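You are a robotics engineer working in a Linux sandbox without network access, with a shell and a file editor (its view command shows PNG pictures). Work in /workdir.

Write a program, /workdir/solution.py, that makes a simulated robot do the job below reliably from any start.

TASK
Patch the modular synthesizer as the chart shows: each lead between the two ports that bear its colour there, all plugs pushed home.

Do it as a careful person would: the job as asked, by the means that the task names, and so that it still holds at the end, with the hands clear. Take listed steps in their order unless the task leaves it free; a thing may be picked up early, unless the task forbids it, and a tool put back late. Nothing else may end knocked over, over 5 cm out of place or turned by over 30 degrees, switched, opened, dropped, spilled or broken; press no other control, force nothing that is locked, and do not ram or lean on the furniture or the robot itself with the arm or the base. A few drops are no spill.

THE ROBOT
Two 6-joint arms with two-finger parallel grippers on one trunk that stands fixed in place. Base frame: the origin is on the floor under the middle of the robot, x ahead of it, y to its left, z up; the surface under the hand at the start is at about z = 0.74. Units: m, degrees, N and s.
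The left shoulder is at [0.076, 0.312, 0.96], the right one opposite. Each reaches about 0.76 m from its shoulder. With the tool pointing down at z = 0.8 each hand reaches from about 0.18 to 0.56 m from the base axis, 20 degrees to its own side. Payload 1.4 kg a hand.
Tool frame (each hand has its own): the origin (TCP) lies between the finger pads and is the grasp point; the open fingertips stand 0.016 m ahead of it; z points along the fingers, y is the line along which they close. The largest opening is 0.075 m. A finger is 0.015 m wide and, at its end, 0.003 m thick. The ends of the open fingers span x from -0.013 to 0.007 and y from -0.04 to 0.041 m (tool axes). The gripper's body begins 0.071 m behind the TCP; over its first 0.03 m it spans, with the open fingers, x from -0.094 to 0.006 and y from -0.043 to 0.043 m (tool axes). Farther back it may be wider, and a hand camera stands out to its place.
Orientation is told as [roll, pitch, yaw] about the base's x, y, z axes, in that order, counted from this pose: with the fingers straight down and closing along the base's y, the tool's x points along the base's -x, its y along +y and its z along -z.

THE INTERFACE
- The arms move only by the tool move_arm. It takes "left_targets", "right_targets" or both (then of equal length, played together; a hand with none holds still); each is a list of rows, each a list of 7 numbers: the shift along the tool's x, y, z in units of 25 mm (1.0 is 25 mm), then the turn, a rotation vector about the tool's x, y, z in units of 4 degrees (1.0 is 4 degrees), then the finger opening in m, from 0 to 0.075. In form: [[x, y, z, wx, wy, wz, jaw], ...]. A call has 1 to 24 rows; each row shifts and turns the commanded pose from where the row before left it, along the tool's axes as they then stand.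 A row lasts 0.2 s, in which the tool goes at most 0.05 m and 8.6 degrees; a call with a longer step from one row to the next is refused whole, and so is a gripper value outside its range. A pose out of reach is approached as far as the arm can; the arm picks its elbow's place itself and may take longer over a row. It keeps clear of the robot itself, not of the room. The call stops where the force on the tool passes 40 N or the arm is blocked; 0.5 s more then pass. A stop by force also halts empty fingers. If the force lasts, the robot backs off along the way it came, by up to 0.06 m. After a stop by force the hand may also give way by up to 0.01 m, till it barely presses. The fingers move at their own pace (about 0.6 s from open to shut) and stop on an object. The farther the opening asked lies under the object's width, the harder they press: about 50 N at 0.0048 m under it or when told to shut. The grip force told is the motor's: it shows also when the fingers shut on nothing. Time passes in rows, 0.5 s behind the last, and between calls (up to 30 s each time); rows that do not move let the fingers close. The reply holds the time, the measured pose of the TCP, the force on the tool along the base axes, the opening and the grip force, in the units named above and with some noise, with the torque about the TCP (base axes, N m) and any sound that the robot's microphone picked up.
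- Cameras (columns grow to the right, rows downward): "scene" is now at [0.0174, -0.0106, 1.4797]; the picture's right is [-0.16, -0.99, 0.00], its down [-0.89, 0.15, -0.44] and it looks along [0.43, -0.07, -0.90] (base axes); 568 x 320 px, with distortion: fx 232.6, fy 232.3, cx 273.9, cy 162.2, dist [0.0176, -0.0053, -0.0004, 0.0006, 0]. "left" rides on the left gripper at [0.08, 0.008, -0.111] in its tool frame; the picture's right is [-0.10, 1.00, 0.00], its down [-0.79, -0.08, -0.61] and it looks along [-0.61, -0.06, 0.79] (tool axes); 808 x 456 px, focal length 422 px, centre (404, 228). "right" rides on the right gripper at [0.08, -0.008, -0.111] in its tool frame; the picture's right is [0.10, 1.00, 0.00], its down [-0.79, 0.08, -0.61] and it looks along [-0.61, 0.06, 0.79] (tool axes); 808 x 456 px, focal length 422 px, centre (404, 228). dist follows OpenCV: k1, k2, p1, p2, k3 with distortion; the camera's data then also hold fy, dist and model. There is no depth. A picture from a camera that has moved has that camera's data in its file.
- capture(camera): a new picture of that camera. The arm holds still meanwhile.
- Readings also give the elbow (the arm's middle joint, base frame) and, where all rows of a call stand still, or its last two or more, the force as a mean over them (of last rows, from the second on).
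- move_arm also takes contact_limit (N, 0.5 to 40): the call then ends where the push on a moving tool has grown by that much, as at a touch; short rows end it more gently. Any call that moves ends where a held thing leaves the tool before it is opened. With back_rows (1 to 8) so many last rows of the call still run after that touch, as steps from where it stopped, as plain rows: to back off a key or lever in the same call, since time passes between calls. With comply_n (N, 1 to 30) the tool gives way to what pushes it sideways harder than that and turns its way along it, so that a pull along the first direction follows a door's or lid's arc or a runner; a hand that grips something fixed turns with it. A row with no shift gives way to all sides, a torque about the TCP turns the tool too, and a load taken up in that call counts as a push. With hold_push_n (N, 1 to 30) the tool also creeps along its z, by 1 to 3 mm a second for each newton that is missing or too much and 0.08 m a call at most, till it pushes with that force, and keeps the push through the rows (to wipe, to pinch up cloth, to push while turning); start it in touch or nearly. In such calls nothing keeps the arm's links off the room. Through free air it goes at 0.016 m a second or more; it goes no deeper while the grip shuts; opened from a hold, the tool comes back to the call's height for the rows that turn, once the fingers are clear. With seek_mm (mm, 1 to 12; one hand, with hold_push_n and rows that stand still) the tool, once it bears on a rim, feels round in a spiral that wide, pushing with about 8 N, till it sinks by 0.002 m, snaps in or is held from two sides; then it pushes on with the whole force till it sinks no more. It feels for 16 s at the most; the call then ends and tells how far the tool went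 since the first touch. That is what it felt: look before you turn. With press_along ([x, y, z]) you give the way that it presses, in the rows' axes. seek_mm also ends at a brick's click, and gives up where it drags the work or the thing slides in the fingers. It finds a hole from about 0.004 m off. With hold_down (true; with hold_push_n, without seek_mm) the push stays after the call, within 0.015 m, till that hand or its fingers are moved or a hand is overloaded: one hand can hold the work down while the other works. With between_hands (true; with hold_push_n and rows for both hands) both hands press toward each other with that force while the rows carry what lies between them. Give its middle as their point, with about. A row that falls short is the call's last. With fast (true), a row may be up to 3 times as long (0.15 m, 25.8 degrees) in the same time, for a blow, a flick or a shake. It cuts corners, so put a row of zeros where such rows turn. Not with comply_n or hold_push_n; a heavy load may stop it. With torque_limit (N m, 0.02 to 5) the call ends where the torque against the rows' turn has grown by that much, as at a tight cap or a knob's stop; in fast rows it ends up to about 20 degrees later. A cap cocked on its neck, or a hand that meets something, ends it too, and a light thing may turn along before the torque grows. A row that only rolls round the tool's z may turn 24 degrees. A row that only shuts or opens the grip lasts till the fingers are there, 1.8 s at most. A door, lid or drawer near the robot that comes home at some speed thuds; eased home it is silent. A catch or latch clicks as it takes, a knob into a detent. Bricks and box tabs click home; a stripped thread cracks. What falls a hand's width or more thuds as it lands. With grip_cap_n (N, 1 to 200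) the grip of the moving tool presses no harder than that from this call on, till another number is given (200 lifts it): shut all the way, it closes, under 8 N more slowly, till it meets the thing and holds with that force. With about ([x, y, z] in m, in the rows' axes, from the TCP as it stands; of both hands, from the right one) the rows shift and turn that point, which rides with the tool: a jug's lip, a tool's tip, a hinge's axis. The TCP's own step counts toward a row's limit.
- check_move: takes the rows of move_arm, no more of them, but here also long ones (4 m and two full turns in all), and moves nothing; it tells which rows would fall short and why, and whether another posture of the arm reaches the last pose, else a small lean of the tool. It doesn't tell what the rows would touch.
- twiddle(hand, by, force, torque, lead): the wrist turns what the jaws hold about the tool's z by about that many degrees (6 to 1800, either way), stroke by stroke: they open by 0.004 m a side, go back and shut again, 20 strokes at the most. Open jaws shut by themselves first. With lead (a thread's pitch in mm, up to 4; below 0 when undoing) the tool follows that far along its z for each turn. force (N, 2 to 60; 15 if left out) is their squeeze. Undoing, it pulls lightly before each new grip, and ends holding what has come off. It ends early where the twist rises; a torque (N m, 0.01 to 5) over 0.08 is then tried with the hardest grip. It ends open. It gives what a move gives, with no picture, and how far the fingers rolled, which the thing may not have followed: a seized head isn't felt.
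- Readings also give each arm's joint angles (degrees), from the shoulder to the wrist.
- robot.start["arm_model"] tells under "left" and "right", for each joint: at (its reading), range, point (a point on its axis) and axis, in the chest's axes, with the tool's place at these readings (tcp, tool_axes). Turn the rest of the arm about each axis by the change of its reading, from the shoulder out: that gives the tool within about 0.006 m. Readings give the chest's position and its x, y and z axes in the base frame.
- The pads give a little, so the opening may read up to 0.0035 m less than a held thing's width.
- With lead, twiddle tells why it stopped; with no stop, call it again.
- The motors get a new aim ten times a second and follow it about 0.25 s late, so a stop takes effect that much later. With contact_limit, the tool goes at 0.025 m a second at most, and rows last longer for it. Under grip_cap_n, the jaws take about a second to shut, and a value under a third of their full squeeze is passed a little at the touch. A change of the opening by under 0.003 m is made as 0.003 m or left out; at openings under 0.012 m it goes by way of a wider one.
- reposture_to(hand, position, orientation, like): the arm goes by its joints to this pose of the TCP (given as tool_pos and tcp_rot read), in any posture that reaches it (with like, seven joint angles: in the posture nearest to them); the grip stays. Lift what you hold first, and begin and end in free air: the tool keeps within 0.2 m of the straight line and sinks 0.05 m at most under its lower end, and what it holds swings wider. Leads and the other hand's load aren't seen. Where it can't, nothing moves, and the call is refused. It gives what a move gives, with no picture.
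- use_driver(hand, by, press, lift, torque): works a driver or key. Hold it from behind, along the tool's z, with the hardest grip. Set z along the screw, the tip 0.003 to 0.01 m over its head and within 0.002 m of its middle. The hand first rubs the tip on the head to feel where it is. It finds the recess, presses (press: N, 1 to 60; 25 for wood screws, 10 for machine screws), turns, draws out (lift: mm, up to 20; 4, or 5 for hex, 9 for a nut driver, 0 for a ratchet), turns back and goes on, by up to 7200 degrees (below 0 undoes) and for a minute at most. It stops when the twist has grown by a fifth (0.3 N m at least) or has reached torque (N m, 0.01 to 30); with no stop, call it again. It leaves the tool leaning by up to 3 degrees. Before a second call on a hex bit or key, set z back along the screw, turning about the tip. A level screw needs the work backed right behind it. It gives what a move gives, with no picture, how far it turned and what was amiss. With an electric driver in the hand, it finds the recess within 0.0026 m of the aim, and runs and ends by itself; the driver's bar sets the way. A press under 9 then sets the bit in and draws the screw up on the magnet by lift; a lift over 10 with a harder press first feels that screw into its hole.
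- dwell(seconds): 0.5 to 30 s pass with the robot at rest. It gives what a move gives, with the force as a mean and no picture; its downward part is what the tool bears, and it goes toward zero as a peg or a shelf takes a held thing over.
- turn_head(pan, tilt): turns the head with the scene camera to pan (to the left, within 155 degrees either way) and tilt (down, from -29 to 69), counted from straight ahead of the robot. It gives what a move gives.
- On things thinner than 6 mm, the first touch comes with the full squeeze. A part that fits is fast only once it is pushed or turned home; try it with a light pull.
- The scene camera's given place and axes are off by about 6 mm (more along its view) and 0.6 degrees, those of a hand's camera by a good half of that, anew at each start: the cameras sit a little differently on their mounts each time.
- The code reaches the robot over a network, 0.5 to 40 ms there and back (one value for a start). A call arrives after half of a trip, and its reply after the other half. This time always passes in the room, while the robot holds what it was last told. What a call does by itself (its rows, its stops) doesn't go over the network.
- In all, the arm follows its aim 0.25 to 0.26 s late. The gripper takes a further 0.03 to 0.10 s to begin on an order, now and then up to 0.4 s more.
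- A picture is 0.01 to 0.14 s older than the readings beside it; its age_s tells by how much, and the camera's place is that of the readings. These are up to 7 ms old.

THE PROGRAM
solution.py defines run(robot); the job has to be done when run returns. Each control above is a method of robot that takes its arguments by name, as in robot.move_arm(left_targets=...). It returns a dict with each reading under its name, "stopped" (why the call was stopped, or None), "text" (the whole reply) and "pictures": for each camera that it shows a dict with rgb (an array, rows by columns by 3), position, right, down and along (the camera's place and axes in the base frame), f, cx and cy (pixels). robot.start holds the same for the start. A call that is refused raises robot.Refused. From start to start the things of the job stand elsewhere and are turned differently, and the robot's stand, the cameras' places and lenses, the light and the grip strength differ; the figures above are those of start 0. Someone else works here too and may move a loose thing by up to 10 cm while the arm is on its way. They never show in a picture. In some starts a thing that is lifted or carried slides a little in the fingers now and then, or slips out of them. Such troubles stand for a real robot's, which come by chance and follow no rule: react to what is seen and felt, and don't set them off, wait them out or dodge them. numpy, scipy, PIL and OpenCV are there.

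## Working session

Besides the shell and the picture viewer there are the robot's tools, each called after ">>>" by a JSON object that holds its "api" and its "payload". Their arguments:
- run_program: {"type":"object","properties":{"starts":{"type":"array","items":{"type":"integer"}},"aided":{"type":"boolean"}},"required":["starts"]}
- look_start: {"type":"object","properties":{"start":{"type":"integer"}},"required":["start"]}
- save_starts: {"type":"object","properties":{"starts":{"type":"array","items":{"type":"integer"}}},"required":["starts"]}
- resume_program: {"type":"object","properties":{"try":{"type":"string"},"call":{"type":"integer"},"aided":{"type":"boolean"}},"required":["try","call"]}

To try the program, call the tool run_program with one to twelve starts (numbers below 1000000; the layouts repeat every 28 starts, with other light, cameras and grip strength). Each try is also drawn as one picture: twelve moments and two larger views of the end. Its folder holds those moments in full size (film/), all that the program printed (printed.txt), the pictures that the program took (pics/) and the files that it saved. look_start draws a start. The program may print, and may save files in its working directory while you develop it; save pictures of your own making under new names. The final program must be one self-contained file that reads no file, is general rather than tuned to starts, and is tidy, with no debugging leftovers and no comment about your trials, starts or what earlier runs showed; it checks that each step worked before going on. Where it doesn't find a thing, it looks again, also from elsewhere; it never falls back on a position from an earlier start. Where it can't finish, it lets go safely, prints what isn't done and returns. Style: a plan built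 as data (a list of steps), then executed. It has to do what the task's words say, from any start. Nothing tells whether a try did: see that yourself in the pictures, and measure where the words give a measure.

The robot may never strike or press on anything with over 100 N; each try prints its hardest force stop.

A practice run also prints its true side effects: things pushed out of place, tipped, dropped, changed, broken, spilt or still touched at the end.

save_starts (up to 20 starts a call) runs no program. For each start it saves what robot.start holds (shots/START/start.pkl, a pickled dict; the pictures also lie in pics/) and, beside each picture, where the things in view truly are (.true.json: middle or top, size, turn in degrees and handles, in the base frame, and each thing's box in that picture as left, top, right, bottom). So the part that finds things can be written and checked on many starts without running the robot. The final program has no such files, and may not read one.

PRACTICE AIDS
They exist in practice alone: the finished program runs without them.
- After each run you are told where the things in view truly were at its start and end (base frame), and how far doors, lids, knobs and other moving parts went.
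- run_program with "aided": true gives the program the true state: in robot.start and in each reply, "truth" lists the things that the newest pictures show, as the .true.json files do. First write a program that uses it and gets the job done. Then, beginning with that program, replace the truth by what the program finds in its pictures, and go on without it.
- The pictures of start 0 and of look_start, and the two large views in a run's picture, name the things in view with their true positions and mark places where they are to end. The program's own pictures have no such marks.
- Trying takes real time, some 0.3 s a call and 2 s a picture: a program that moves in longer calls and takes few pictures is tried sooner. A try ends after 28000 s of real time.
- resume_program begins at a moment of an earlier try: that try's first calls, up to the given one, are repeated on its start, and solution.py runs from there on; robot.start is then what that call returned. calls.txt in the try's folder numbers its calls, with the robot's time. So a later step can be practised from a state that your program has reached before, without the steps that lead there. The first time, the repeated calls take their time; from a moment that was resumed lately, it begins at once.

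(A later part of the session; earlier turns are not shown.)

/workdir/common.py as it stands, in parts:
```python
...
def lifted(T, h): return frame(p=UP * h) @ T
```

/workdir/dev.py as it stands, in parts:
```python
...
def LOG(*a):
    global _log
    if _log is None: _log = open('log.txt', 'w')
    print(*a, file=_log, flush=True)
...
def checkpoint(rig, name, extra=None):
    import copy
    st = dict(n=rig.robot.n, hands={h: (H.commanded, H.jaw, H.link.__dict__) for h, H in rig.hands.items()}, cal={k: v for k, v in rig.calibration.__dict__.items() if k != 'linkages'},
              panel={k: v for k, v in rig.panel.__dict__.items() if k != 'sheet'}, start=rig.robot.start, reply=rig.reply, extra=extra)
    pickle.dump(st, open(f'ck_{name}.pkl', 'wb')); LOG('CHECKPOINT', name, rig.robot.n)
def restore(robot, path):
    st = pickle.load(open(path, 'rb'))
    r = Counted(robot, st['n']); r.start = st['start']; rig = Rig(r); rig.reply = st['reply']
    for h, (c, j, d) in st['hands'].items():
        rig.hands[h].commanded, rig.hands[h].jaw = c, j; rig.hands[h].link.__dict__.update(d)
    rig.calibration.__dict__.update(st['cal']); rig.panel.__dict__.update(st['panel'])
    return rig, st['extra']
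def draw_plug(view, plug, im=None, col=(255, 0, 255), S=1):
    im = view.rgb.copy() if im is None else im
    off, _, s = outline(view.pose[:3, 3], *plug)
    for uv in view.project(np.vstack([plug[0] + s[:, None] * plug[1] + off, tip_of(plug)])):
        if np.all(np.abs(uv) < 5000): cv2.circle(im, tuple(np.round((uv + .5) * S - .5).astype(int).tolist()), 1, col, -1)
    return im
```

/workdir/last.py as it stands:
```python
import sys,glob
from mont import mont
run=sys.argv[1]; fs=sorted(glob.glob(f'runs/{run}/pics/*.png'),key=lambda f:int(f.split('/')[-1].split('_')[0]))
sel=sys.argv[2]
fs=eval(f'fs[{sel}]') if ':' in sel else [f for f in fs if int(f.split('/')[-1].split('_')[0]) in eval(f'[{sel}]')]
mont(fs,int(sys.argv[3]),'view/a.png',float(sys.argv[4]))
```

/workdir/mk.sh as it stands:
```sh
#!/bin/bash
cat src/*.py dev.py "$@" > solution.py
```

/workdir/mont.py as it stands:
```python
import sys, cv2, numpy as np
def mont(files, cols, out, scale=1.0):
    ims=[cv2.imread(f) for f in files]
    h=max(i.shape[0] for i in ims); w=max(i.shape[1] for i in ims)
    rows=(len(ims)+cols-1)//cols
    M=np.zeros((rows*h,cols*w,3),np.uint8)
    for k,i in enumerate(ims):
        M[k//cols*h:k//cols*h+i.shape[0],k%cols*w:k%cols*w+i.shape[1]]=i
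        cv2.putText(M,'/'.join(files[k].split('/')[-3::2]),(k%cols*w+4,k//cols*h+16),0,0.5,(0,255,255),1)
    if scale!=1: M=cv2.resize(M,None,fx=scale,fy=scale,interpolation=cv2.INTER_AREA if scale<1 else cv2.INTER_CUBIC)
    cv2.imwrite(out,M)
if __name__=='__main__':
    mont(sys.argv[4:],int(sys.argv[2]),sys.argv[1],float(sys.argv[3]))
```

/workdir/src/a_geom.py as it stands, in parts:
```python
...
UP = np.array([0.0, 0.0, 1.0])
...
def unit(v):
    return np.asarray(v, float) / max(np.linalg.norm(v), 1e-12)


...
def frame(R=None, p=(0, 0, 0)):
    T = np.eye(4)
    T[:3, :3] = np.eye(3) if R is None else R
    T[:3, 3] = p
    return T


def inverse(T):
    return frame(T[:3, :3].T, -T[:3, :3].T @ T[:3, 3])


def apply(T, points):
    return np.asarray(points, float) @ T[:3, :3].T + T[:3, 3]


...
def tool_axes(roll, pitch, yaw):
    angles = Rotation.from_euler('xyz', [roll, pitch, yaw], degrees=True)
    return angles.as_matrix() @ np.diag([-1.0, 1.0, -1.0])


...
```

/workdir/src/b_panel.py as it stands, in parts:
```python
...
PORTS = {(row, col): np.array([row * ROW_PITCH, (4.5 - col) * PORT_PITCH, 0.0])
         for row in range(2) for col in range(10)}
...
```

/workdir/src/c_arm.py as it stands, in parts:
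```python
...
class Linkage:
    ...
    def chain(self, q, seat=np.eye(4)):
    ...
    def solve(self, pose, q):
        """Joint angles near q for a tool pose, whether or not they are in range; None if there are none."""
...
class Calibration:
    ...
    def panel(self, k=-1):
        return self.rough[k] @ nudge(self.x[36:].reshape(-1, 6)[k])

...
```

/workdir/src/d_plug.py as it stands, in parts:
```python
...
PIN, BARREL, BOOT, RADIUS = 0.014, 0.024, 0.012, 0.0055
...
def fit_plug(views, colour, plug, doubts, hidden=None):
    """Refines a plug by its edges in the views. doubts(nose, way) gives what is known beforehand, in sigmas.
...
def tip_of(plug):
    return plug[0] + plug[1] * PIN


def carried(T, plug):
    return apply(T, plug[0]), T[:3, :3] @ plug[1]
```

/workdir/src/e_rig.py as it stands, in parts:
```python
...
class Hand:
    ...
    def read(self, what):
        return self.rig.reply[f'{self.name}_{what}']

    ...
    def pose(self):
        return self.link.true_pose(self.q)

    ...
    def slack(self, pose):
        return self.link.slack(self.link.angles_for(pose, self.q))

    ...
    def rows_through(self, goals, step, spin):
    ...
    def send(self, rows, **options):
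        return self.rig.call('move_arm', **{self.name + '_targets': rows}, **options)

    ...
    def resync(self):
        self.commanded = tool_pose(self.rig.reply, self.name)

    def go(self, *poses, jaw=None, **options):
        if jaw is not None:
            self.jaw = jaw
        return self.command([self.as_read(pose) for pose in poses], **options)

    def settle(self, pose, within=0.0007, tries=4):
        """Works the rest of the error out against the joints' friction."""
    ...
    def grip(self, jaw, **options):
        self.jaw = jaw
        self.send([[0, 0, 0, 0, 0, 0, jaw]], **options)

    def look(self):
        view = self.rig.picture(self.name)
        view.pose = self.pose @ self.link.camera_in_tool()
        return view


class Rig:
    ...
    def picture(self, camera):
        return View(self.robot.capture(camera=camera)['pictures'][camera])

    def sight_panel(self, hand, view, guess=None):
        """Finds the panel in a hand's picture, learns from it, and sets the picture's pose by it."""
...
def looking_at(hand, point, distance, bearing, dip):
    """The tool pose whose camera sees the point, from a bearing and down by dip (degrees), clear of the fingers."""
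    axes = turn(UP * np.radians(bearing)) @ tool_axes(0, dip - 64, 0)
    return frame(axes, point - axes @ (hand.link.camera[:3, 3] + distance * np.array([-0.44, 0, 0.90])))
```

View /workdir/view/a.png

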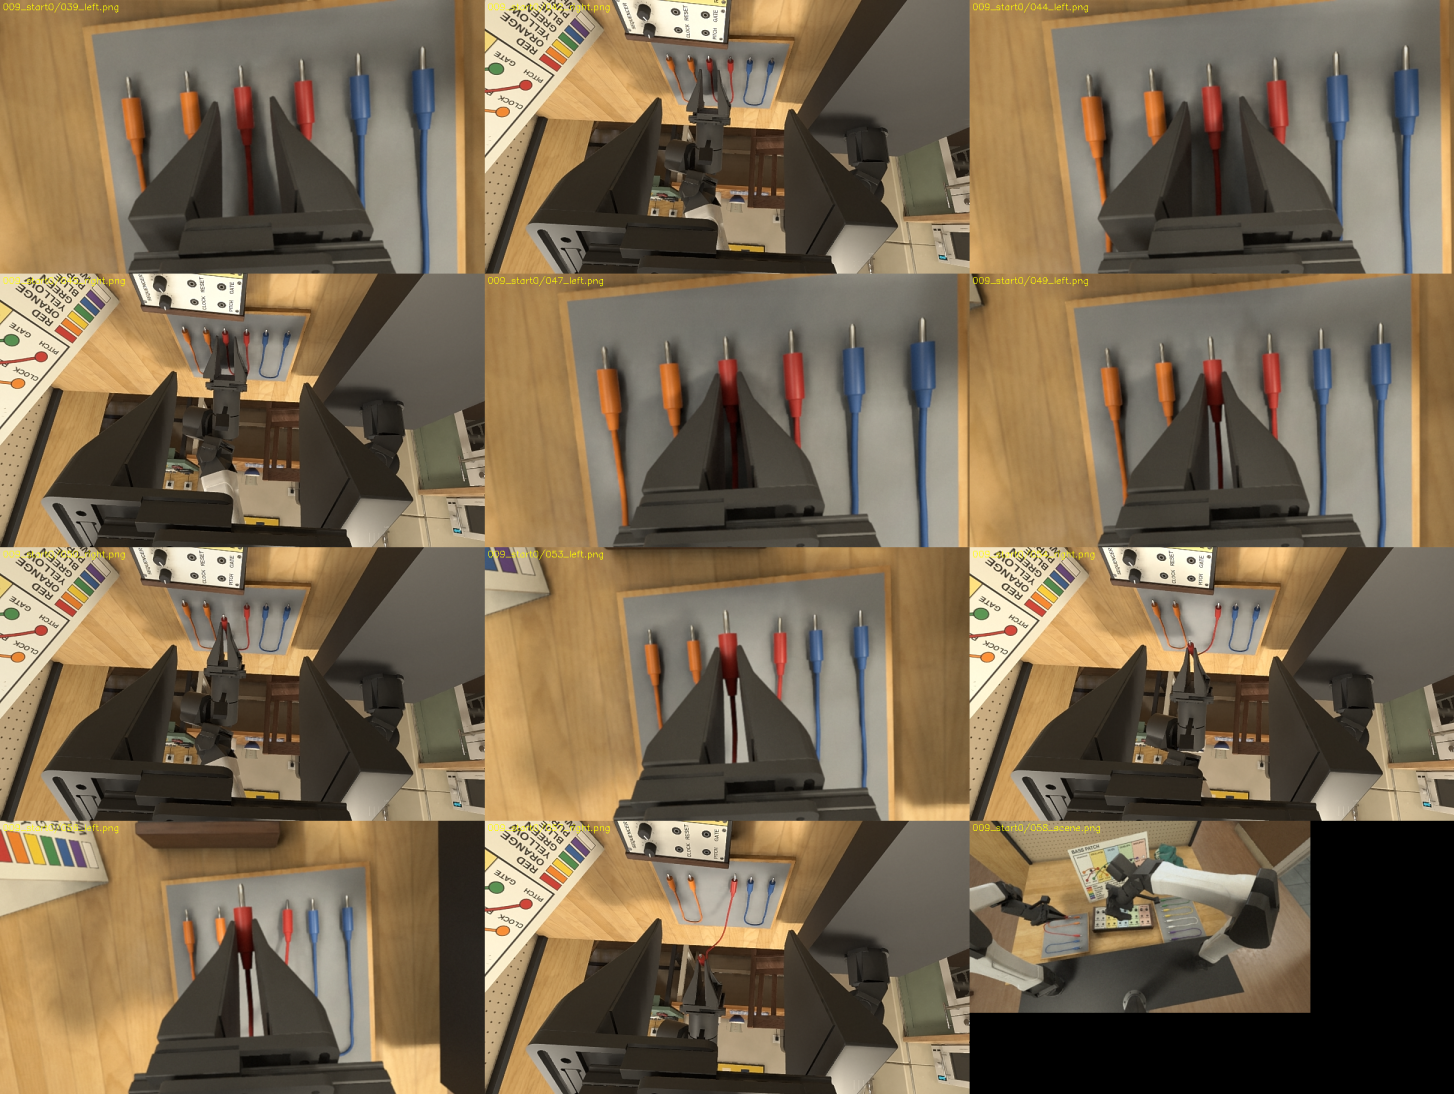

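View /workdir/runs/009_start0/film.png

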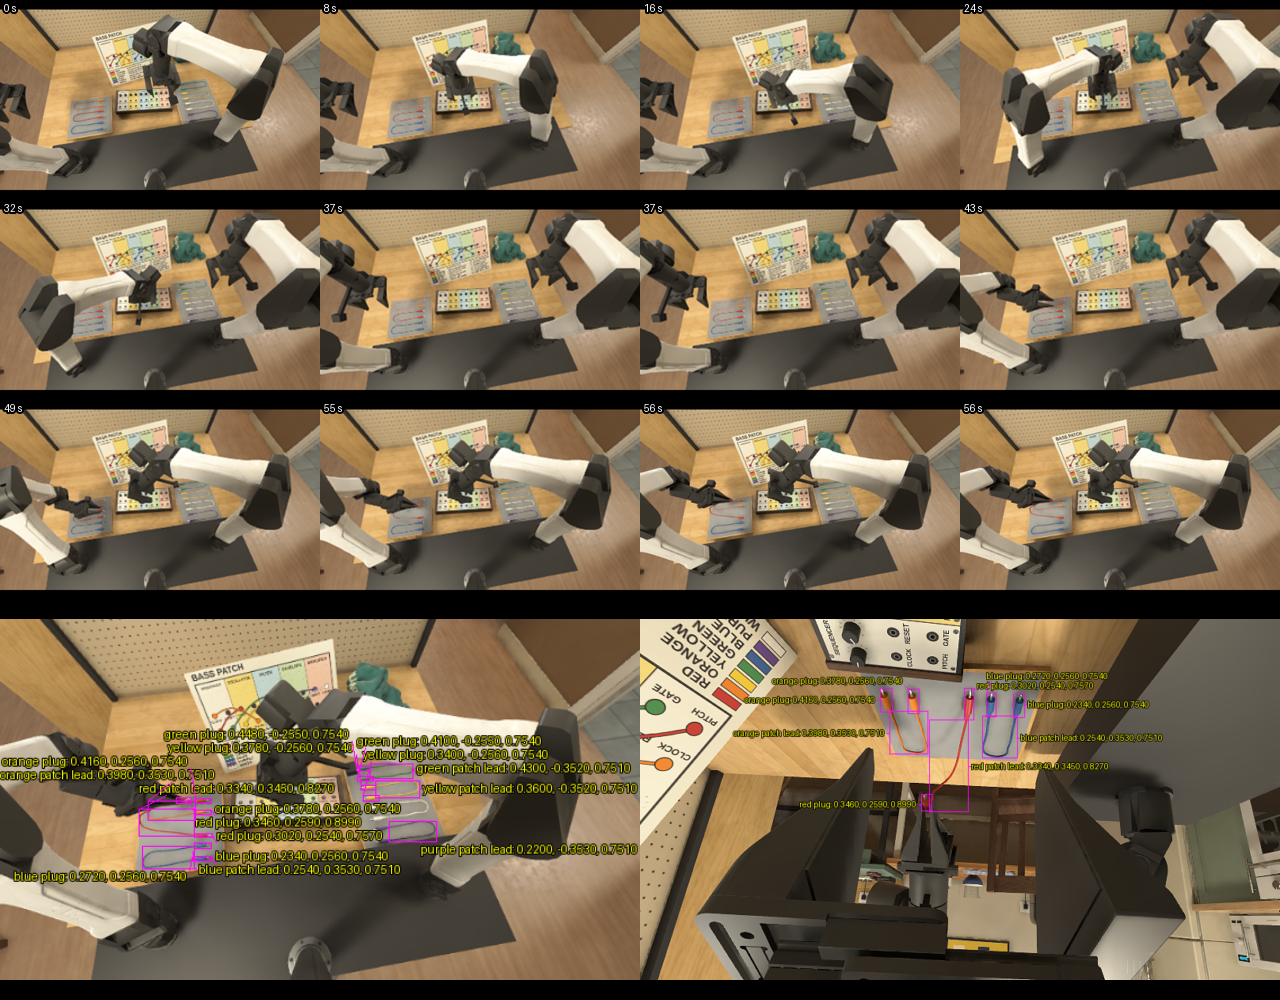

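```bash
cd /workdir && grep -n "#35" runs/009_start0/log.txt | cut -c200-900; python - <<'EOF'
import pickle,numpy as np
s=pickle.load(open('shots/0/start.pkl','rb'))
print(s['arm_model']['left']['range'], s['arm_model']['left']['at'])
print(s.keys())
EOF
cat >> common.py <<'EOF'

def behind_fingers(tool):
    def hidden(view, points):
        eye, local = apply(inverse(tool), view.pose[:3, 3]), apply(inverse(tool), points)
        out = np.zeros(local.shape[:-1], bool)
        for k in np.linspace(0.0, 0.5, 26) ** 2 * 3:
            p = local + k * (eye - local)
            x, y, z = p[..., 0], np.abs(p[..., 1]), p[..., 2]
            back = 0.017 - z
            out |= (back > 0) & (x < 0.008) & (x > -0.008 - 0.55 * back) & (y > 0.004) & (y < 0.010 + 0.33 * back)
        return out
    return hidden

def plug_pose(held, nose, heading, lean=0.0):
    """tool pose such that the held plug points straight down with its nose here, tool heading (deg)."""
    w = held[1]; h = unit(np.array([0, 0, 1.0]) - w * w[2])
    A = np.c_[w, h, np.cross(w, h)]
    hb = np.array([np.cos(np.radians(heading)), np.sin(np.radians(heading)), 0])
    B = np.c_[-UP, hb, np.cross(-UP, hb)]
    Rm = B @ A.T
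    return frame(Rm, nose - Rm @ held[0])
EOF
cat > exp2.py <<'EOF'

def run(robot):
    rig, (c, d, T) = restore(robot, '/workdir/runs/009_start0/ck_lifted.pkl')
    L, R = rig.hands['left'], rig.hands['right']
    held = carried(inverse(lifted(T, 0.004)), (c + d * BARREL / 2, d)); LOG('held', held)
    P = rig.calibration.panel(); port = apply(P, PORTS[1, 2])
    R.go(looking_at(R, port + UP * 0.02, 0.24, 55, 38))
    G = plug_pose(held, port + UP * 0.024, -35)
    LOG('slack', L.slack(G))
    L.go(lifted(G, 0.08)); R.look(); rig.picture('scene')
    L.go(G); L.settle(G)
    for k in range(2):
        vr, vl = R.look(), L.look()
        rig.sight_panel(R, vr)
        prior = carried(L.pose, held); tool = L.pose
        def doubts(n, w):
            n2, w2 = carried(inverse(tool), (n, w))
            return np.r_[(n2 - held[0]) / 0.004, (w2 - held[1]) / 0.15]
        p, sup = fit_plug([vr, vl], 'red', prior, doubts, behind_fingers(tool))
        held = carried(inverse(tool), p); LOG('held', np.round(held[0] * 1000, 1), np.round(held[1], 3), sup, 'tip-port', np.round((tip_of(p) - port) * 1000, 1))
        cv2.imwrite(f'fit{k}.png', np.vstack([draw_plug(v, p) for v in (vr, vl)])[..., ::-1])
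        P = rig.calibration.panel(); port = apply(P, PORTS[1, 2])
        G = plug_pose(held, port + UP * 0.019, -35)
        L.go(G); L.settle(G)
    checkpoint(rig, 'hover', (held, port, G))
    r = L.send([[0, 0, 0, 0, 0, 0, 0]] * 3, hold_push_n=20, seek_mm=4, press_along=[float(x) for x in held[1]]); LOG(r['text'])
    L.resync(); LOG('nose-port', np.round((carried(L.pose, held)[0] - port) * 1000, 1))
    R.look(); L.look()
    checkpoint(rig, 'in', (held, port, G))
    L.grip(0.025); R.look()
    L.go(L.pose @ frame(p=(0, 0, -0.05))); L.go(frame(tool_axes(0, 0, -35), (0.26, 0.28, 0.95))); R.look(); L.look(); rig.picture('scene')
    checkpoint(rig, 'out', (held, port, G))
EOF
./mk.sh common.py exp2.py
```

```text
anded pose now lies on the row's line, as far along as the tool got ["stopped in row 10 (left hand): the force on the tool changed by as much as was asked; the commanded pose now lies on the row's line, as far along as the tool got"]
[[-148.0, 173.0], [-88.0, 118.0], [0.0, 0.0], [2.0, 175.0], [-88.0, 88.0], [2.0, 178.0], [-118.0, 118.0]] [-37.49, 3.88, 0.0, 90.83, 85.08, 90.44, -37.24]
dict_keys(['stopped', 'text', 'time', 'left_tool_pos', 'left_tcp_rot', 'left_ft_force', 'left_torque', 'left_gripper_width', 'left_gripper_force', 'left_joint angles', 'left_elbow', 'right_tool_pos', 'right_tcp_rot', 'right_ft_force', 'right_torque', 'right_gripper_width', 'right_gripper_force', 'right_joint angles', 'right_elbow', 'chest position', 'chest axes', 'head pan, tilt', 'pictures', 'arm_model'])
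```

>>> {"api": "resume_program", "payload": {"try": "009_start0", "call": 49}}

```text
start 0: the program ran to its end; ended at 81 s after 29 calls; force stops 0; side effects: none; picture: runs/010_start0/film.png
truly, at the start (base frame, m): red patch lead middle [0.325, 0.353, 0.751]; red plug middle [0.306, 0.256, 0.754], turned 31.0 degrees; red plug middle [0.344, 0.256, 0.754], turned 89.0 degrees; orange patch lead middle [0.398, 0.353, 0.751]; orange plug middle [0.378, 0.256, 0.754], turned 38.0 degrees; orange plug middle [0.416, 0.256, 0.754], turned 161.0 degrees; yellow patch lead middle [0.36, -0.352, 0.751]; yellow plug middle [0.34, -0.256, 0.754], turned 92.0 degrees; yellow plug middle [0.378, -0.256, 0.754], turned 144.0 degrees; green patch lead middle [0.43, -0.352, 0.751]; green plug middle [0.41, -0.255, 0.754], turned 165.0 degrees; green plug middle [0.448, -0.255, 0.754], turned 21.0 degrees; blue patch lead middle [0.254, 0.353, 0.751]; blue plug middle [0.234, 0.256, 0.754], turned 37.0 degrees; blue plug middle [0.272, 0.256, 0.754], turned 50.0 degrees; purple patch lead middle [0.22, -0.353, 0.751]
truly, at the end (base frame, m): red patch lead middle [0.429, 0.122, 0.829]; red plug middle [0.377, 0.214, 0.759], turned 62.0 degrees; red plug middle [0.367, 0.075, 0.805], turned 143.0 degrees; orange patch lead middle [0.398, 0.353, 0.751]; orange plug middle [0.378, 0.256, 0.754], turned 125.0 degrees; orange plug middle [0.416, 0.256, 0.754], turned 166.0 degrees; yellow patch lead middle [0.36, -0.352, 0.751]; yellow plug middle [0.34, -0.256, 0.754], turned 92.0 degrees; yellow plug middle [0.378, -0.256, 0.754], turned 144.0 degrees; green patch lead middle [0.43, -0.352, 0.751]; green plug middle [0.41, -0.255, 0.754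], turned 165.0 degrees; blue patch lead middle [0.254, 0.353, 0.751]; blue plug middle [0.234, 0.256, 0.754], turned 122.0 degrees; blue plug middle [0.272, 0.256, 0.754], turned 115.0 degrees; purple patch lead middle [0.22, -0.353, 0.751]; purple plug middle [0.2, -0.257, 0.754], turned 92.0 degrees
```

```bash
cd /workdir && cat runs/010_start0/log.txt | grep -v "^left\|^right\|^chest\|^head" | cut -c1-450; python last.py 010_start0 -12: 3 0.6
```

```text
held (array([0.01044909, 0.        , 0.0243709 ]), array([ 8.48048096e-01, -1.95659705e-18,  5.29919264e-01]))
#50 move_arm right t=58.1 5  [0.3176, 0.0244, 0.8922] F [-2.7, -4.1, -0.9] w 0.075 0.0  
slack 17.64888780811314
#51 move_arm left t=62.9 21  [0.3544, 0.0854, 0.921] F [3.7, 6.4, 3.2] w 0.0095 50.1  
#52 capture right file 4
#53 capture scene file 5
#54 move_arm left t=64.0 3  [0.3521, 0.0609, 0.8579] F [-0.3, 0.0, 1.0] w 0.0095 49.9  
   settle [ -3.3  13.  -11.8] 4.1
#55 move_arm left t=64.8 1  [0.3404, 0.075, 0.8386] F [0.9, -0.5, 1.6] w 0.0096 49.8  
   settle [ 8.4 -1.1  7.5] 3.07
#56 move_arm left t=65.5 1  [0.3481, 0.0732, 0.8451] F [-0.4, -0.7, -2.4] w 0.0095 50.2  
   settle [0.7 0.7 1. ] 3.37
#57 move_arm left t=66.2 1  [0.3487, 0.0733, 0.8455] F [-0.5, -0.6, -2.3] w 0.0096 49.9  
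   settle [0.1 0.6 0.6] 3.3
#58 move_arm left t=66.9 1  [0.3502, 0.074, 0.8469] F [0.3, -1.7, -2.3] w 0.0096 50.0  
#59 capture right file 11
#60 capture left file 12
   panel right 22 [1.5 0.5]
held [10.4  0.3 20.9] [ 0.831 -0.031  0.555] [12, 10] tip-port [-2.4 -1.4 12.7]
#61 move_arm left t=68.3 1  [0.3515, 0.07, 0.8404] F [-0.5, 1.8, 2.4] w 0.0096 50.4  
   settle [-0.1  0.8 -1. ] 0.22
#62 move_arm left t=69.0 1  [0.3517, 0.0704, 0.8401] F [-0.3, 0.8, 2.7] w 0.0096 50.1  
   settle [-0.3  0.4 -0.7] 0.24
#63 move_arm left t=69.8 1  [0.3526, 0.071, 0.8393] F [-0.3, 0.4, 3.5] w 0.0096 50.2  
   settle [-1.2 -0.2  0.1] 0.33
#64 move_arm left t=70.5 1  [0.3507, 0.0706, 0.8384] F [1.5, -0.1, 0.8] w 0.0096 49.8  
   settle [0.7 0.2 1. ] 0.12
#65 move_arm left t=71.2 1  [0.3511, 0.0714, 0.8393] F [1.9, -1.5, -0.7] w 0.0096 49.8  
#66 capture right file 18
#67 capture left file 19
   panel right 21 [1.  0.4]
held [11.  -0.6 21.4] [ 0.848 -0.026  0.529] [10, 10] tip-port [-1.  0.  4.]
#68 move_arm left t=72.5 1  [0.3513, 0.072, 0.84] F [0.2, -1.1, 1.4] w 0.0096 50.0  
   settle [-0.2  0.3  0.1] 0.31
CHECKPOINT hover 68
#69 move_arm left t=76.0 3 {'hold_push_n': 20, 'seek_mm': 4, 'press_along': [0.8483270143101476, -0.026123406990918807, 0.5288278022180928]} [0.351, 0.0711, 0.828] F [-4.2, 4.1, 3.7] w 0.0096 49.5 stopped in row 3 (left hand): it sank and bears again, or is held from two sides; the commanded pose is now the measured one ['the left tool went since the first touch: [-0.0001, 0.0006, -0.0077]', 'stopped in row 3 (left hand): it sank and bears again,
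time: 76.0
the left tool went since the first touch: [-0.0001, 0.0006, -0.0077]
stopped in row 3 (left hand): it sank and bears again, or is held from two sides; the commanded pose is now the measured one
nose-port [ 1.7 -2.1  7.3]
#70 capture right file 22
#71 capture left file 23
CHECKPOINT in 71
#72 move_arm left t=77.4 1  [0.3505, 0.0716, 0.8265] F [-2.0, 1.4, 1.7] w 0.0246 0.2  
#73 capture right file 25
#74 move_arm left t=78.4 2  [0.3157, 0.0994, 0.8479] F [2.0, -2.0, -2.5] w 0.0246 0.0  
#75 move_arm left t=80.8 9  [0.2726, 0.2751, 0.9479] F [-2.7, -0.2, -2.1] w 0.0246 0.1  
#76 capture right file 28
#77 capture left file 29
#78 capture scene file 30
CHECKPOINT out 78
```

View /workdir/view/a.png

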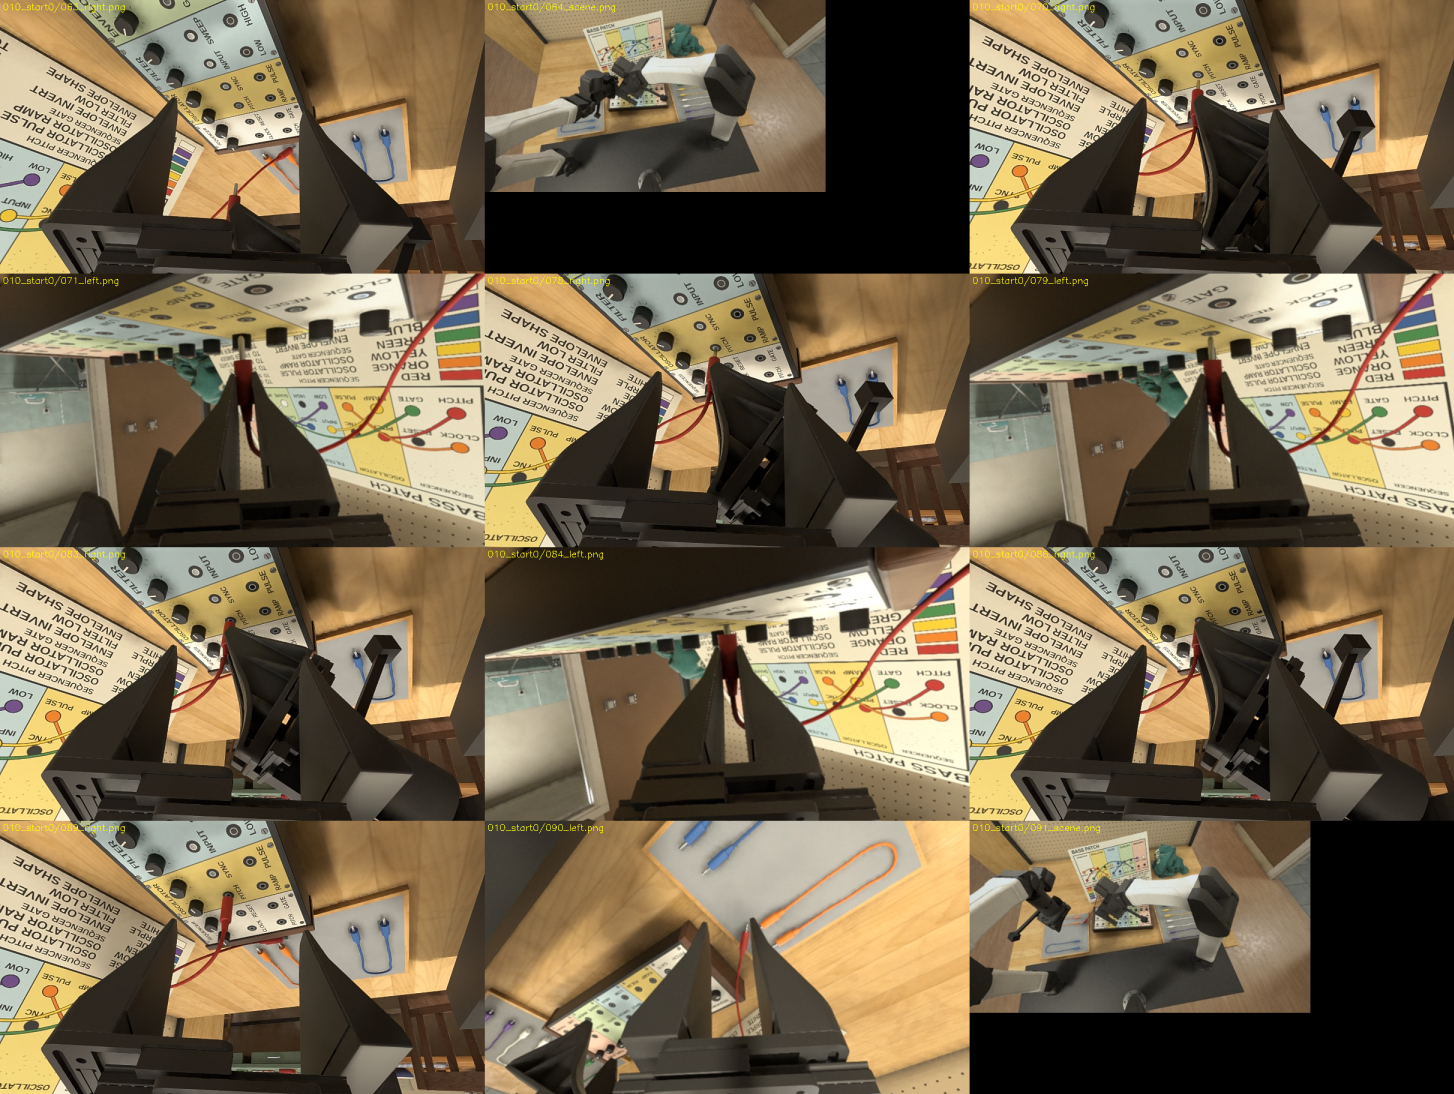

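```bash
cd /workdir && cat > crop.py <<'EOF'
import sys,cv2,numpy as np
# usage: crop.py scale cols file:x,y,w,h ...
S=float(sys.argv[1]); cols=int(sys.argv[2]); ims=[]
for a in sys.argv[3:]:
    f,b=a.rsplit(':',1); x,y,w,h=map(int,b.split(','))
    im=cv2.imread(f if f.startswith(('/','view','runs','shots')) else 'runs/'+f)[max(y,0):y+h,max(x,0):x+w]
    ims.append(cv2.resize(im,None,fx=S,fy=S,interpolation=cv2.INTER_CUBIC))
H=max(i.shape[0] for i in ims); W=max(i.shape[1] for i in ims)
ims=[np.pad(i,((0,H-i.shape[0]+2),(0,W-i.shape[1]+2),(0,0))) for i in ims]
while len(ims)%cols: ims.append(0*ims[0])
cv2.imwrite('view/a.png',np.vstack([np.hstack(ims[i:i+cols]) for i in range(0,len(ims),cols)]))
EOF
python crop.py 3.5 3 010_start0/pics/084_left.png:345,80,120,120 010_start0/pics/083_right.png:320,80,120,120 010_start0/pics/089_right.png:320,80,120,120 010_start0/fit1.png:320,80,120,120 010_start0/fit1.png:345,546,120,120 010_start0/fit0.png:320,100,120,120; grep "#69" runs/010_start0/log.txt | cut -c400-
```

```text
pped in row 3 (left hand): it sank and bears again, or is held from two sides; the commanded pose is now the measured one']
```

View /workdir/view/a.png

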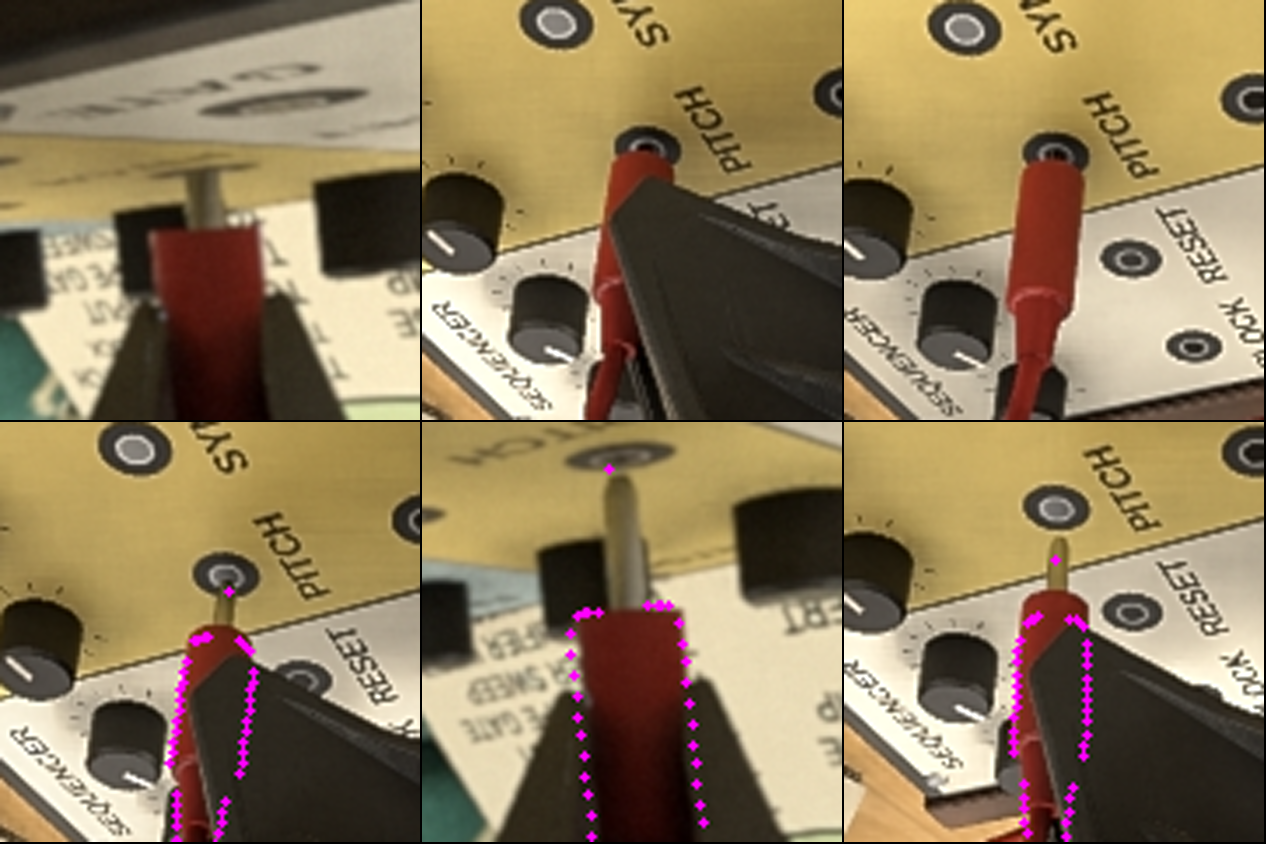

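```bash
cd /workdir && cat > exp3.py <<'EOF'

def run(robot):
    rig, (held, port, G) = restore(robot, '/workdir/runs/010_start0/ck_in.pkl')
    L, R = rig.hands['left'], rig.hands['right']
    for k in range(10):
        d = held[1] * 0.002 / 0.025
        r = L.send([[*map(float, d), 0, 0, 0, 0]]); LOG('   ', r['left_tcp_rot'], r['left_torque'], np.round((carried(L.pose, held)[0] - port) * 1000, 1))
        L.look()
        if r['stopped']: break
    R.look()
EOF
./mk.sh common.py exp3.py
```

```text
(no output)
```

>>> {"api": "resume_program", "payload": {"try": "010_start0", "call": 71}}

```text
start 0: the program ran to its end; ended at 79 s after 9 calls; force stops 1, the hardest at 43 N; side effects: red patch b is still touched; picture: runs/011_start0/film.png
truly, at the start (base frame, m): red patch lead middle [0.325, 0.353, 0.751]; red plug middle [0.306, 0.256, 0.754], turned 31.0 degrees; red plug middle [0.344, 0.256, 0.754], turned 89.0 degrees; orange patch lead middle [0.398, 0.353, 0.751]; orange plug middle [0.378, 0.256, 0.754], turned 38.0 degrees; orange plug middle [0.416, 0.256, 0.754], turned 161.0 degrees; yellow patch lead middle [0.36, -0.352, 0.751]; yellow plug middle [0.34, -0.256, 0.754], turned 92.0 degrees; yellow plug middle [0.378, -0.256, 0.754], turned 144.0 degrees; green patch lead middle [0.43, -0.352, 0.751]; green plug middle [0.41, -0.255, 0.754], turned 165.0 degrees; green plug middle [0.448, -0.255, 0.754], turned 21.0 degrees; blue patch lead middle [0.254, 0.353, 0.751]; blue plug middle [0.234, 0.256, 0.754], turned 37.0 degrees; blue plug middle [0.272, 0.256, 0.754], turned 50.0 degrees; purple patch lead middle [0.22, -0.353, 0.751]
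truly, at the end (base frame, m): red patch lead middle [0.431, 0.122, 0.829]; red plug middle [0.368, 0.073, 0.804], turned 144.0 degrees; orange patch lead middle [0.398, 0.353, 0.751]; yellow patch lead middle [0.36, -0.352, 0.751]; yellow plug middle [0.34, -0.256, 0.754], turned 92.0 degrees; yellow plug middle [0.378, -0.256, 0.754], turned 144.0 degrees; blue patch lead middle [0.254, 0.353, 0.751]; blue plug middle [0.234, 0.256, 0.754], turned 122.0 degrees; blue plug middle [0.272, 0.256, 0.754], turned 115.0 degrees; purple patch lead middle [0.22, -0.353, 0.751]; purple plug middle [0.2, -0.257, 0.754], turned 92.0 degrees; purple plug middle [0.238, -0.257, 0.754], turned 144.0 degrees; white patch lead middle [0.29, -0.353, 0.751]; white plug middle [0.27, -0.256, 0.754], turned 165.0 degrees; white plug middle [0.308, -0.256, 0.754], turned 21.0 degrees; modular synthesizer middle [0.363, -0.001, 0.77], turned -96.0 degrees
```

```bash
cd /workdir && cat runs/011_start0/log.txt | cut -c1-330; ls runs/011_start0/pics; python crop.py 3 4 $(for f in runs/011_start0/pics/*left.png; do echo $f:345,80,120,120; done)
```

```text
#72 move_arm left t=77.0 1  [0.3512, 0.0715, 0.8267] F [-10.9, 9.1, 13.5] w 0.0096 49.8  
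    [0.0, -64.8, -35.8] [0.2, 0.25, -0.01] [ 1.9 -1.7  6.1]
#73 capture left file 3
#74 move_arm left t=77.8 1  [0.3518, 0.0712, 0.826] F [-15.2, 11.2, 19.6] w 0.0096 49.7  
    [0.0, -65.1, -35.7] [0.3, 0.35, -0.03] [ 2.7 -2.   5.4]
#75 capture left file 5
#76 move_arm left t=78.6 1  [0.352, 0.0707, 0.8255] F [-19.9, 15.3, 25.2] w 0.0097 49.9  
    [-0.1, -65.4, -35.6] [0.3, 0.49, -0.03] [ 3.  -2.6  5. ]
#77 capture left file 7
#78 move_arm left t=79.4 1  [0.3523, 0.0704, 0.8268] F [-3.9, 2.5, -0.6] w 0.0097 50.2 stopped in row 1 (left hand): the force on the tool passed its limit at 43 N (the readings are from after the stop); the commanded pose is now the measured one ['stops so far: 1, the hardest at 43 N', 'stopped in row 1 (left hand): the force o
    [0.0, -65.9, -35.6] [-0.26, -0.33, -0.03] [ 3.6 -3.1  6.3]
#79 capture left file 9
#80 capture right file 10
086_left.json
086_left.png
088_left.json
088_left.png
090_left.json
090_left.png
092_left.json
092_left.png
094_left.json
094_left.png
095_right.json
095_right.png
```

View /workdir/view/a.png

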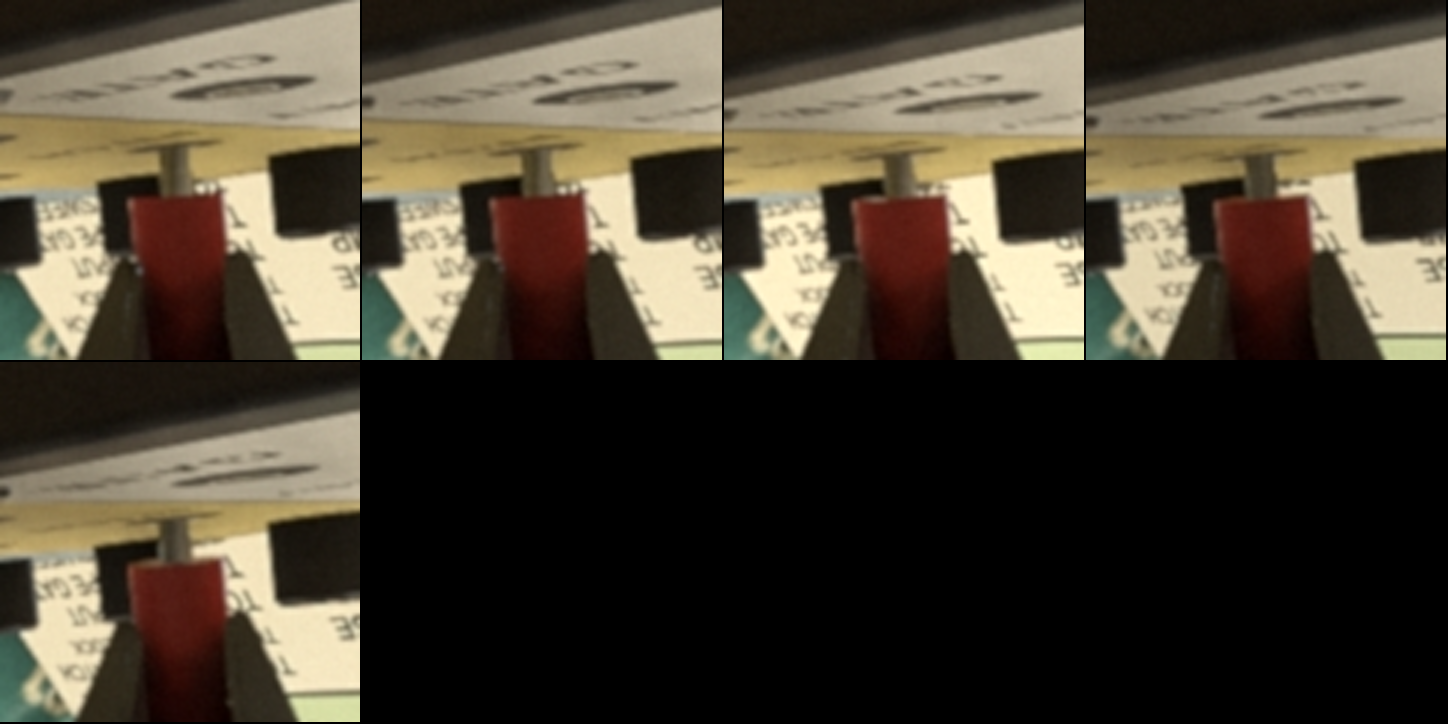

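```bash
cd /workdir && cat > lib.py <<'EOF'
import glob, pickle
src = ''.join(open(f).read() for f in sorted(glob.glob('/workdir/src/*.py'))) + open('/workdir/dev.py').read() + open('/workdir/common.py').read()
exec(src)
LOG = print
np.set_printoptions(precision=3, suppress=True, linewidth=170)
class Fake:
    Refused = Exception; start = None
EOF
cat > t13.py <<'EOF'
from lib import *
rig,(held,port,G)=restore(Fake(),'runs/010_start0/ck_in.pkl')
L=rig.hands['left']; C=L.commanded
data=[([0.3512, 0.0715, 0.8267],[0.0, -64.8, -35.8],[-10.9, 9.1, 13.5],[0.2, 0.25, -0.01]),([0.3518, 0.0712, 0.826],[0.0, -65.1, -35.7],[-15.2, 11.2, 19.6],[0.3, 0.35, -0.03]),([0.352, 0.0707, 0.8255],[-0.1, -65.4, -35.6],[-19.9, 15.3, 25.2],[0.3, 0.49, -0.03])]
print(rig.reply['left_tcp_rot'],np.degrees(L.q), rig.reply['left_ft_force'], rig.reply['left_torque'])
for k,(p,r,F,M) in enumerate(data):
    T=frame(tool_axes(*r),p); q=L.link.solve(T,L.q); qc=L.link.solve(C@frame(p=held[1]*0.002*(k+1)),L.q)
    tool,piv,ax=L.link.chain(q); J=np.vstack([np.cross(ax,tool[:3,3]-piv).T,ax.T])
    tau=J.T@np.r_[F,M]
    print('dq deg',np.degrees(q-qc),'tau',tau,'K',tau/(q-qc))
EOF
python t13.py
```

```text
[0.0, -64.8, -35.8] [ 39.53   17.439 159.573 -61.764  93.373   1.592] [-4.2, 4.1, 3.7] [0.05, 0.03, -0.02]
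dq deg [-0.113 -0.29   0.068  0.219 -0.103 -0.048] tau [-0.148 -2.515  2.148 -0.338  0.161 -0.063] K [  74.855  496.755 1807.398  -88.525  -90.047   74.418]
dq deg [-0.094 -0.412  0.141 -0.029  0.014 -0.015] tau [ 0.241 -3.889  2.476 -0.779  0.028 -0.058] K [-146.85   540.305 1006.865 1552.358  115.964  219.053]
dq deg [-0.046 -0.625  0.257 -0.232  0.057  0.029] tau [ 0.127 -4.909  3.526 -0.951  0.088 -0.009] K [-159.92   450.063  784.723  234.62    88.791  -18.227]
```

```bash
cd /workdir && cat > exp3.py <<'EOF'

def run(robot):
    rig, (held, port, G) = restore(robot, '/workdir/runs/010_start0/ck_in.pkl')
    L, R = rig.hands['left'], rig.hands['right']
    np.set_printoptions(precision=2, suppress=True, linewidth=170)
    K = np.array([450, 450, 450, 60, 60, 60.])
    q0 = L.q
    for f in (5, 10, 15, 20, 25, 0):
        tool, piv, ax = L.link.chain(L.q); pt = apply(tool, held[0])
        J = np.cross(ax, pt - piv).T
        qd = L.link.solve(frame(L.link.chain(q0)[0][:3, :3], np.r_[L.link.chain(q0)[0][:2, 3], tool[2, 3]]), q0)
        qc = qd + J.T @ (-UP * f) / K
        goal = L.link.chain(qc)[0]
        r = L.send(L.rows_through([goal], 0.004, 1.0) + [[0] * 7] * 3); L.commanded = goal
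        tool, piv, ax = L.link.chain(L.q); J = np.vstack([np.cross(ax, tool[:3, 3] - piv).T, ax.T])
        tau = J.T @ np.r_[r['left_ft_force'], r['left_torque']]
        LOG('   f', f, 'dq', np.degrees(L.q - qc), 'tau', tau, 'K', tau / (L.q - qc), r['left_tcp_rot'], np.round((carried(L.pose, held)[0] - port) * 1000, 1))
        L.look()
        if r['stopped']: break
    R.look()
EOF
./mk.sh common.py exp3.py
```

```text
(no output)
```

>>> {"api": "resume_program", "payload": {"try": "010_start0", "call": 71}}

```text
start 0: the program ran to its end; ended at 88 s after 13 calls; force stops 0; side effects: red patch b is still touched; picture: runs/012_start0/film.png
truly, at the start (base frame, m): red patch lead middle [0.325, 0.353, 0.751]; red plug middle [0.306, 0.256, 0.754], turned 31.0 degrees; red plug middle [0.344, 0.256, 0.754], turned 89.0 degrees; orange patch lead middle [0.398, 0.353, 0.751]; orange plug middle [0.378, 0.256, 0.754], turned 38.0 degrees; orange plug middle [0.416, 0.256, 0.754], turned 161.0 degrees; yellow patch lead middle [0.36, -0.352, 0.751]; yellow plug middle [0.34, -0.256, 0.754], turned 92.0 degrees; yellow plug middle [0.378, -0.256, 0.754], turned 144.0 degrees; green patch lead middle [0.43, -0.352, 0.751]; green plug middle [0.41, -0.255, 0.754], turned 165.0 degrees; green plug middle [0.448, -0.255, 0.754], turned 21.0 degrees; blue patch lead middle [0.254, 0.353, 0.751]; blue plug middle [0.234, 0.256, 0.754], turned 37.0 degrees; blue plug middle [0.272, 0.256, 0.754], turned 50.0 degrees; purple patch lead middle [0.22, -0.353, 0.751]
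truly, at the end (base frame, m): red patch lead middle [0.429, 0.121, 0.827]; red plug middle [0.367, 0.074, 0.799], turned 144.0 degrees; orange patch lead middle [0.398, 0.353, 0.751]; yellow patch lead middle [0.36, -0.352, 0.751]; yellow plug middle [0.34, -0.256, 0.754], turned 92.0 degrees; yellow plug middle [0.378, -0.256, 0.754], turned 144.0 degrees; blue patch lead middle [0.254, 0.353, 0.751]; blue plug middle [0.234, 0.256, 0.754], turned 119.0 degrees; blue plug middle [0.272, 0.256, 0.754], turned 114.0 degrees; purple patch lead middle [0.22, -0.353, 0.751]; purple plug middle [0.2, -0.257, 0.754], turned 92.0 degrees; purple plug middle [0.238, -0.257, 0.754], turned 144.0 degrees; white patch lead middle [0.29, -0.353, 0.751]; white plug middle [0.27, -0.256, 0.754], turned 165.0 degrees; white plug middle [0.308, -0.256, 0.754], turned 21.0 degrees; modular synthesizer middle [0.363, -0.001, 0.77], turned -96.0 degrees
```

```bash
cd /workdir && cat runs/012_start0/log.txt | cut -c1-330; python crop.py 3 4 $(for f in runs/012_start0/pics/*left.png; do echo $f:345,80,120,120; done)
```

```text
#72 move_arm left t=77.9 5  [0.3504, 0.0711, 0.8269] F [-6.0, 5.5, 12.0] w 0.0096 50.5  
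   f 5 dq [ 0.16  0.02 -0.13 -1.22  0.26  0.08] tau [-0.19 -2.85  0.16 -0.95  0.15 -0.06] K [  -69.96 -7191.33   -71.      44.75    33.12   -46.63] [0.1, -64.7, -35.8] [ 1.1 -2.   6.3]
#73 capture left file 3
#74 move_arm left t=79.7 6  [0.3505, 0.072, 0.826] F [-4.9, 3.0, 10.9] w 0.0096 50.5  
   f 10 dq [-0.06 -0.13 -0.07 -2.76  0.06  0.1 ] tau [ 0.22 -2.91 -0.58 -1.22 -0.03  0.03] K [-202.85 1318.05  496.18   25.33  -25.17   17.86] [-0.2, -64.9, -35.5] [ 1.3 -1.2  5.4]
#75 capture left file 5
#76 move_arm left t=81.2 5  [0.3501, 0.0719, 0.8251] F [-8.9, 6.5, 13.5] w 0.0096 49.7  
   f 15 dq [ 0.02 -0.48 -0.25 -3.55  0.14  0.14] tau [ 0.14 -3.11  0.77 -1.    0.03  0.01] K [ 494.61  368.65 -174.56   16.1    12.06    3.97] [-0.2, -64.8, -35.5] [ 0.8 -1.3  4.5]
#77 capture left file 7
#78 move_arm left t=82.8 5  [0.3493, 0.0713, 0.8238] F [-8.2, 5.6, 17.3] w 0.0096 50.0  
   f 20 dq [ 0.18 -0.27 -0.18 -5.56  0.2   0.24] tau [ 0.26 -4.47 -0.5  -1.83 -0.01  0.  ] K [ 83.2  955.34 158.7   18.85  -3.56   0.1 ] [-0.4, -65.1, -35.4] [ 0.2 -2.   3.2]
#79 capture left file 9
#80 move_arm left t=84.5 6  [0.3491, 0.0717, 0.8214] F [-3.0, 1.1, 8.1] w 0.0096 49.8  
   f 25 dq [ 0.1  -0.65 -0.55 -5.75  0.13  0.29] tau [ 0.35 -2.52 -1.05 -1.28 -0.11  0.06] K [197.32 221.87 110.08  12.81 -49.51  12.8 ] [-0.5, -64.6, -35.3] [-0.2 -1.4  0.8]
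#81 capture left file 11
#82 move_arm left t=87.5 12  [0.3513, 0.0721, 0.8218] F [-7.3, 5.4, 10.2] w 0.0096 50.5  ['heard: snap']
   f 0 dq [-0.05 -0.19  0.08  0.11  0.23  0.06] tau [ 0.12 -2.1   1.06 -0.52  0.   -0.01] K [-135.13  644.56  766.73 -260.29    0.02  -12.5 ] [0.1, -64.8, -35.6] [ 2.1 -1.   1.3]
#83 capture left file 13
#84 capture right file 14
```

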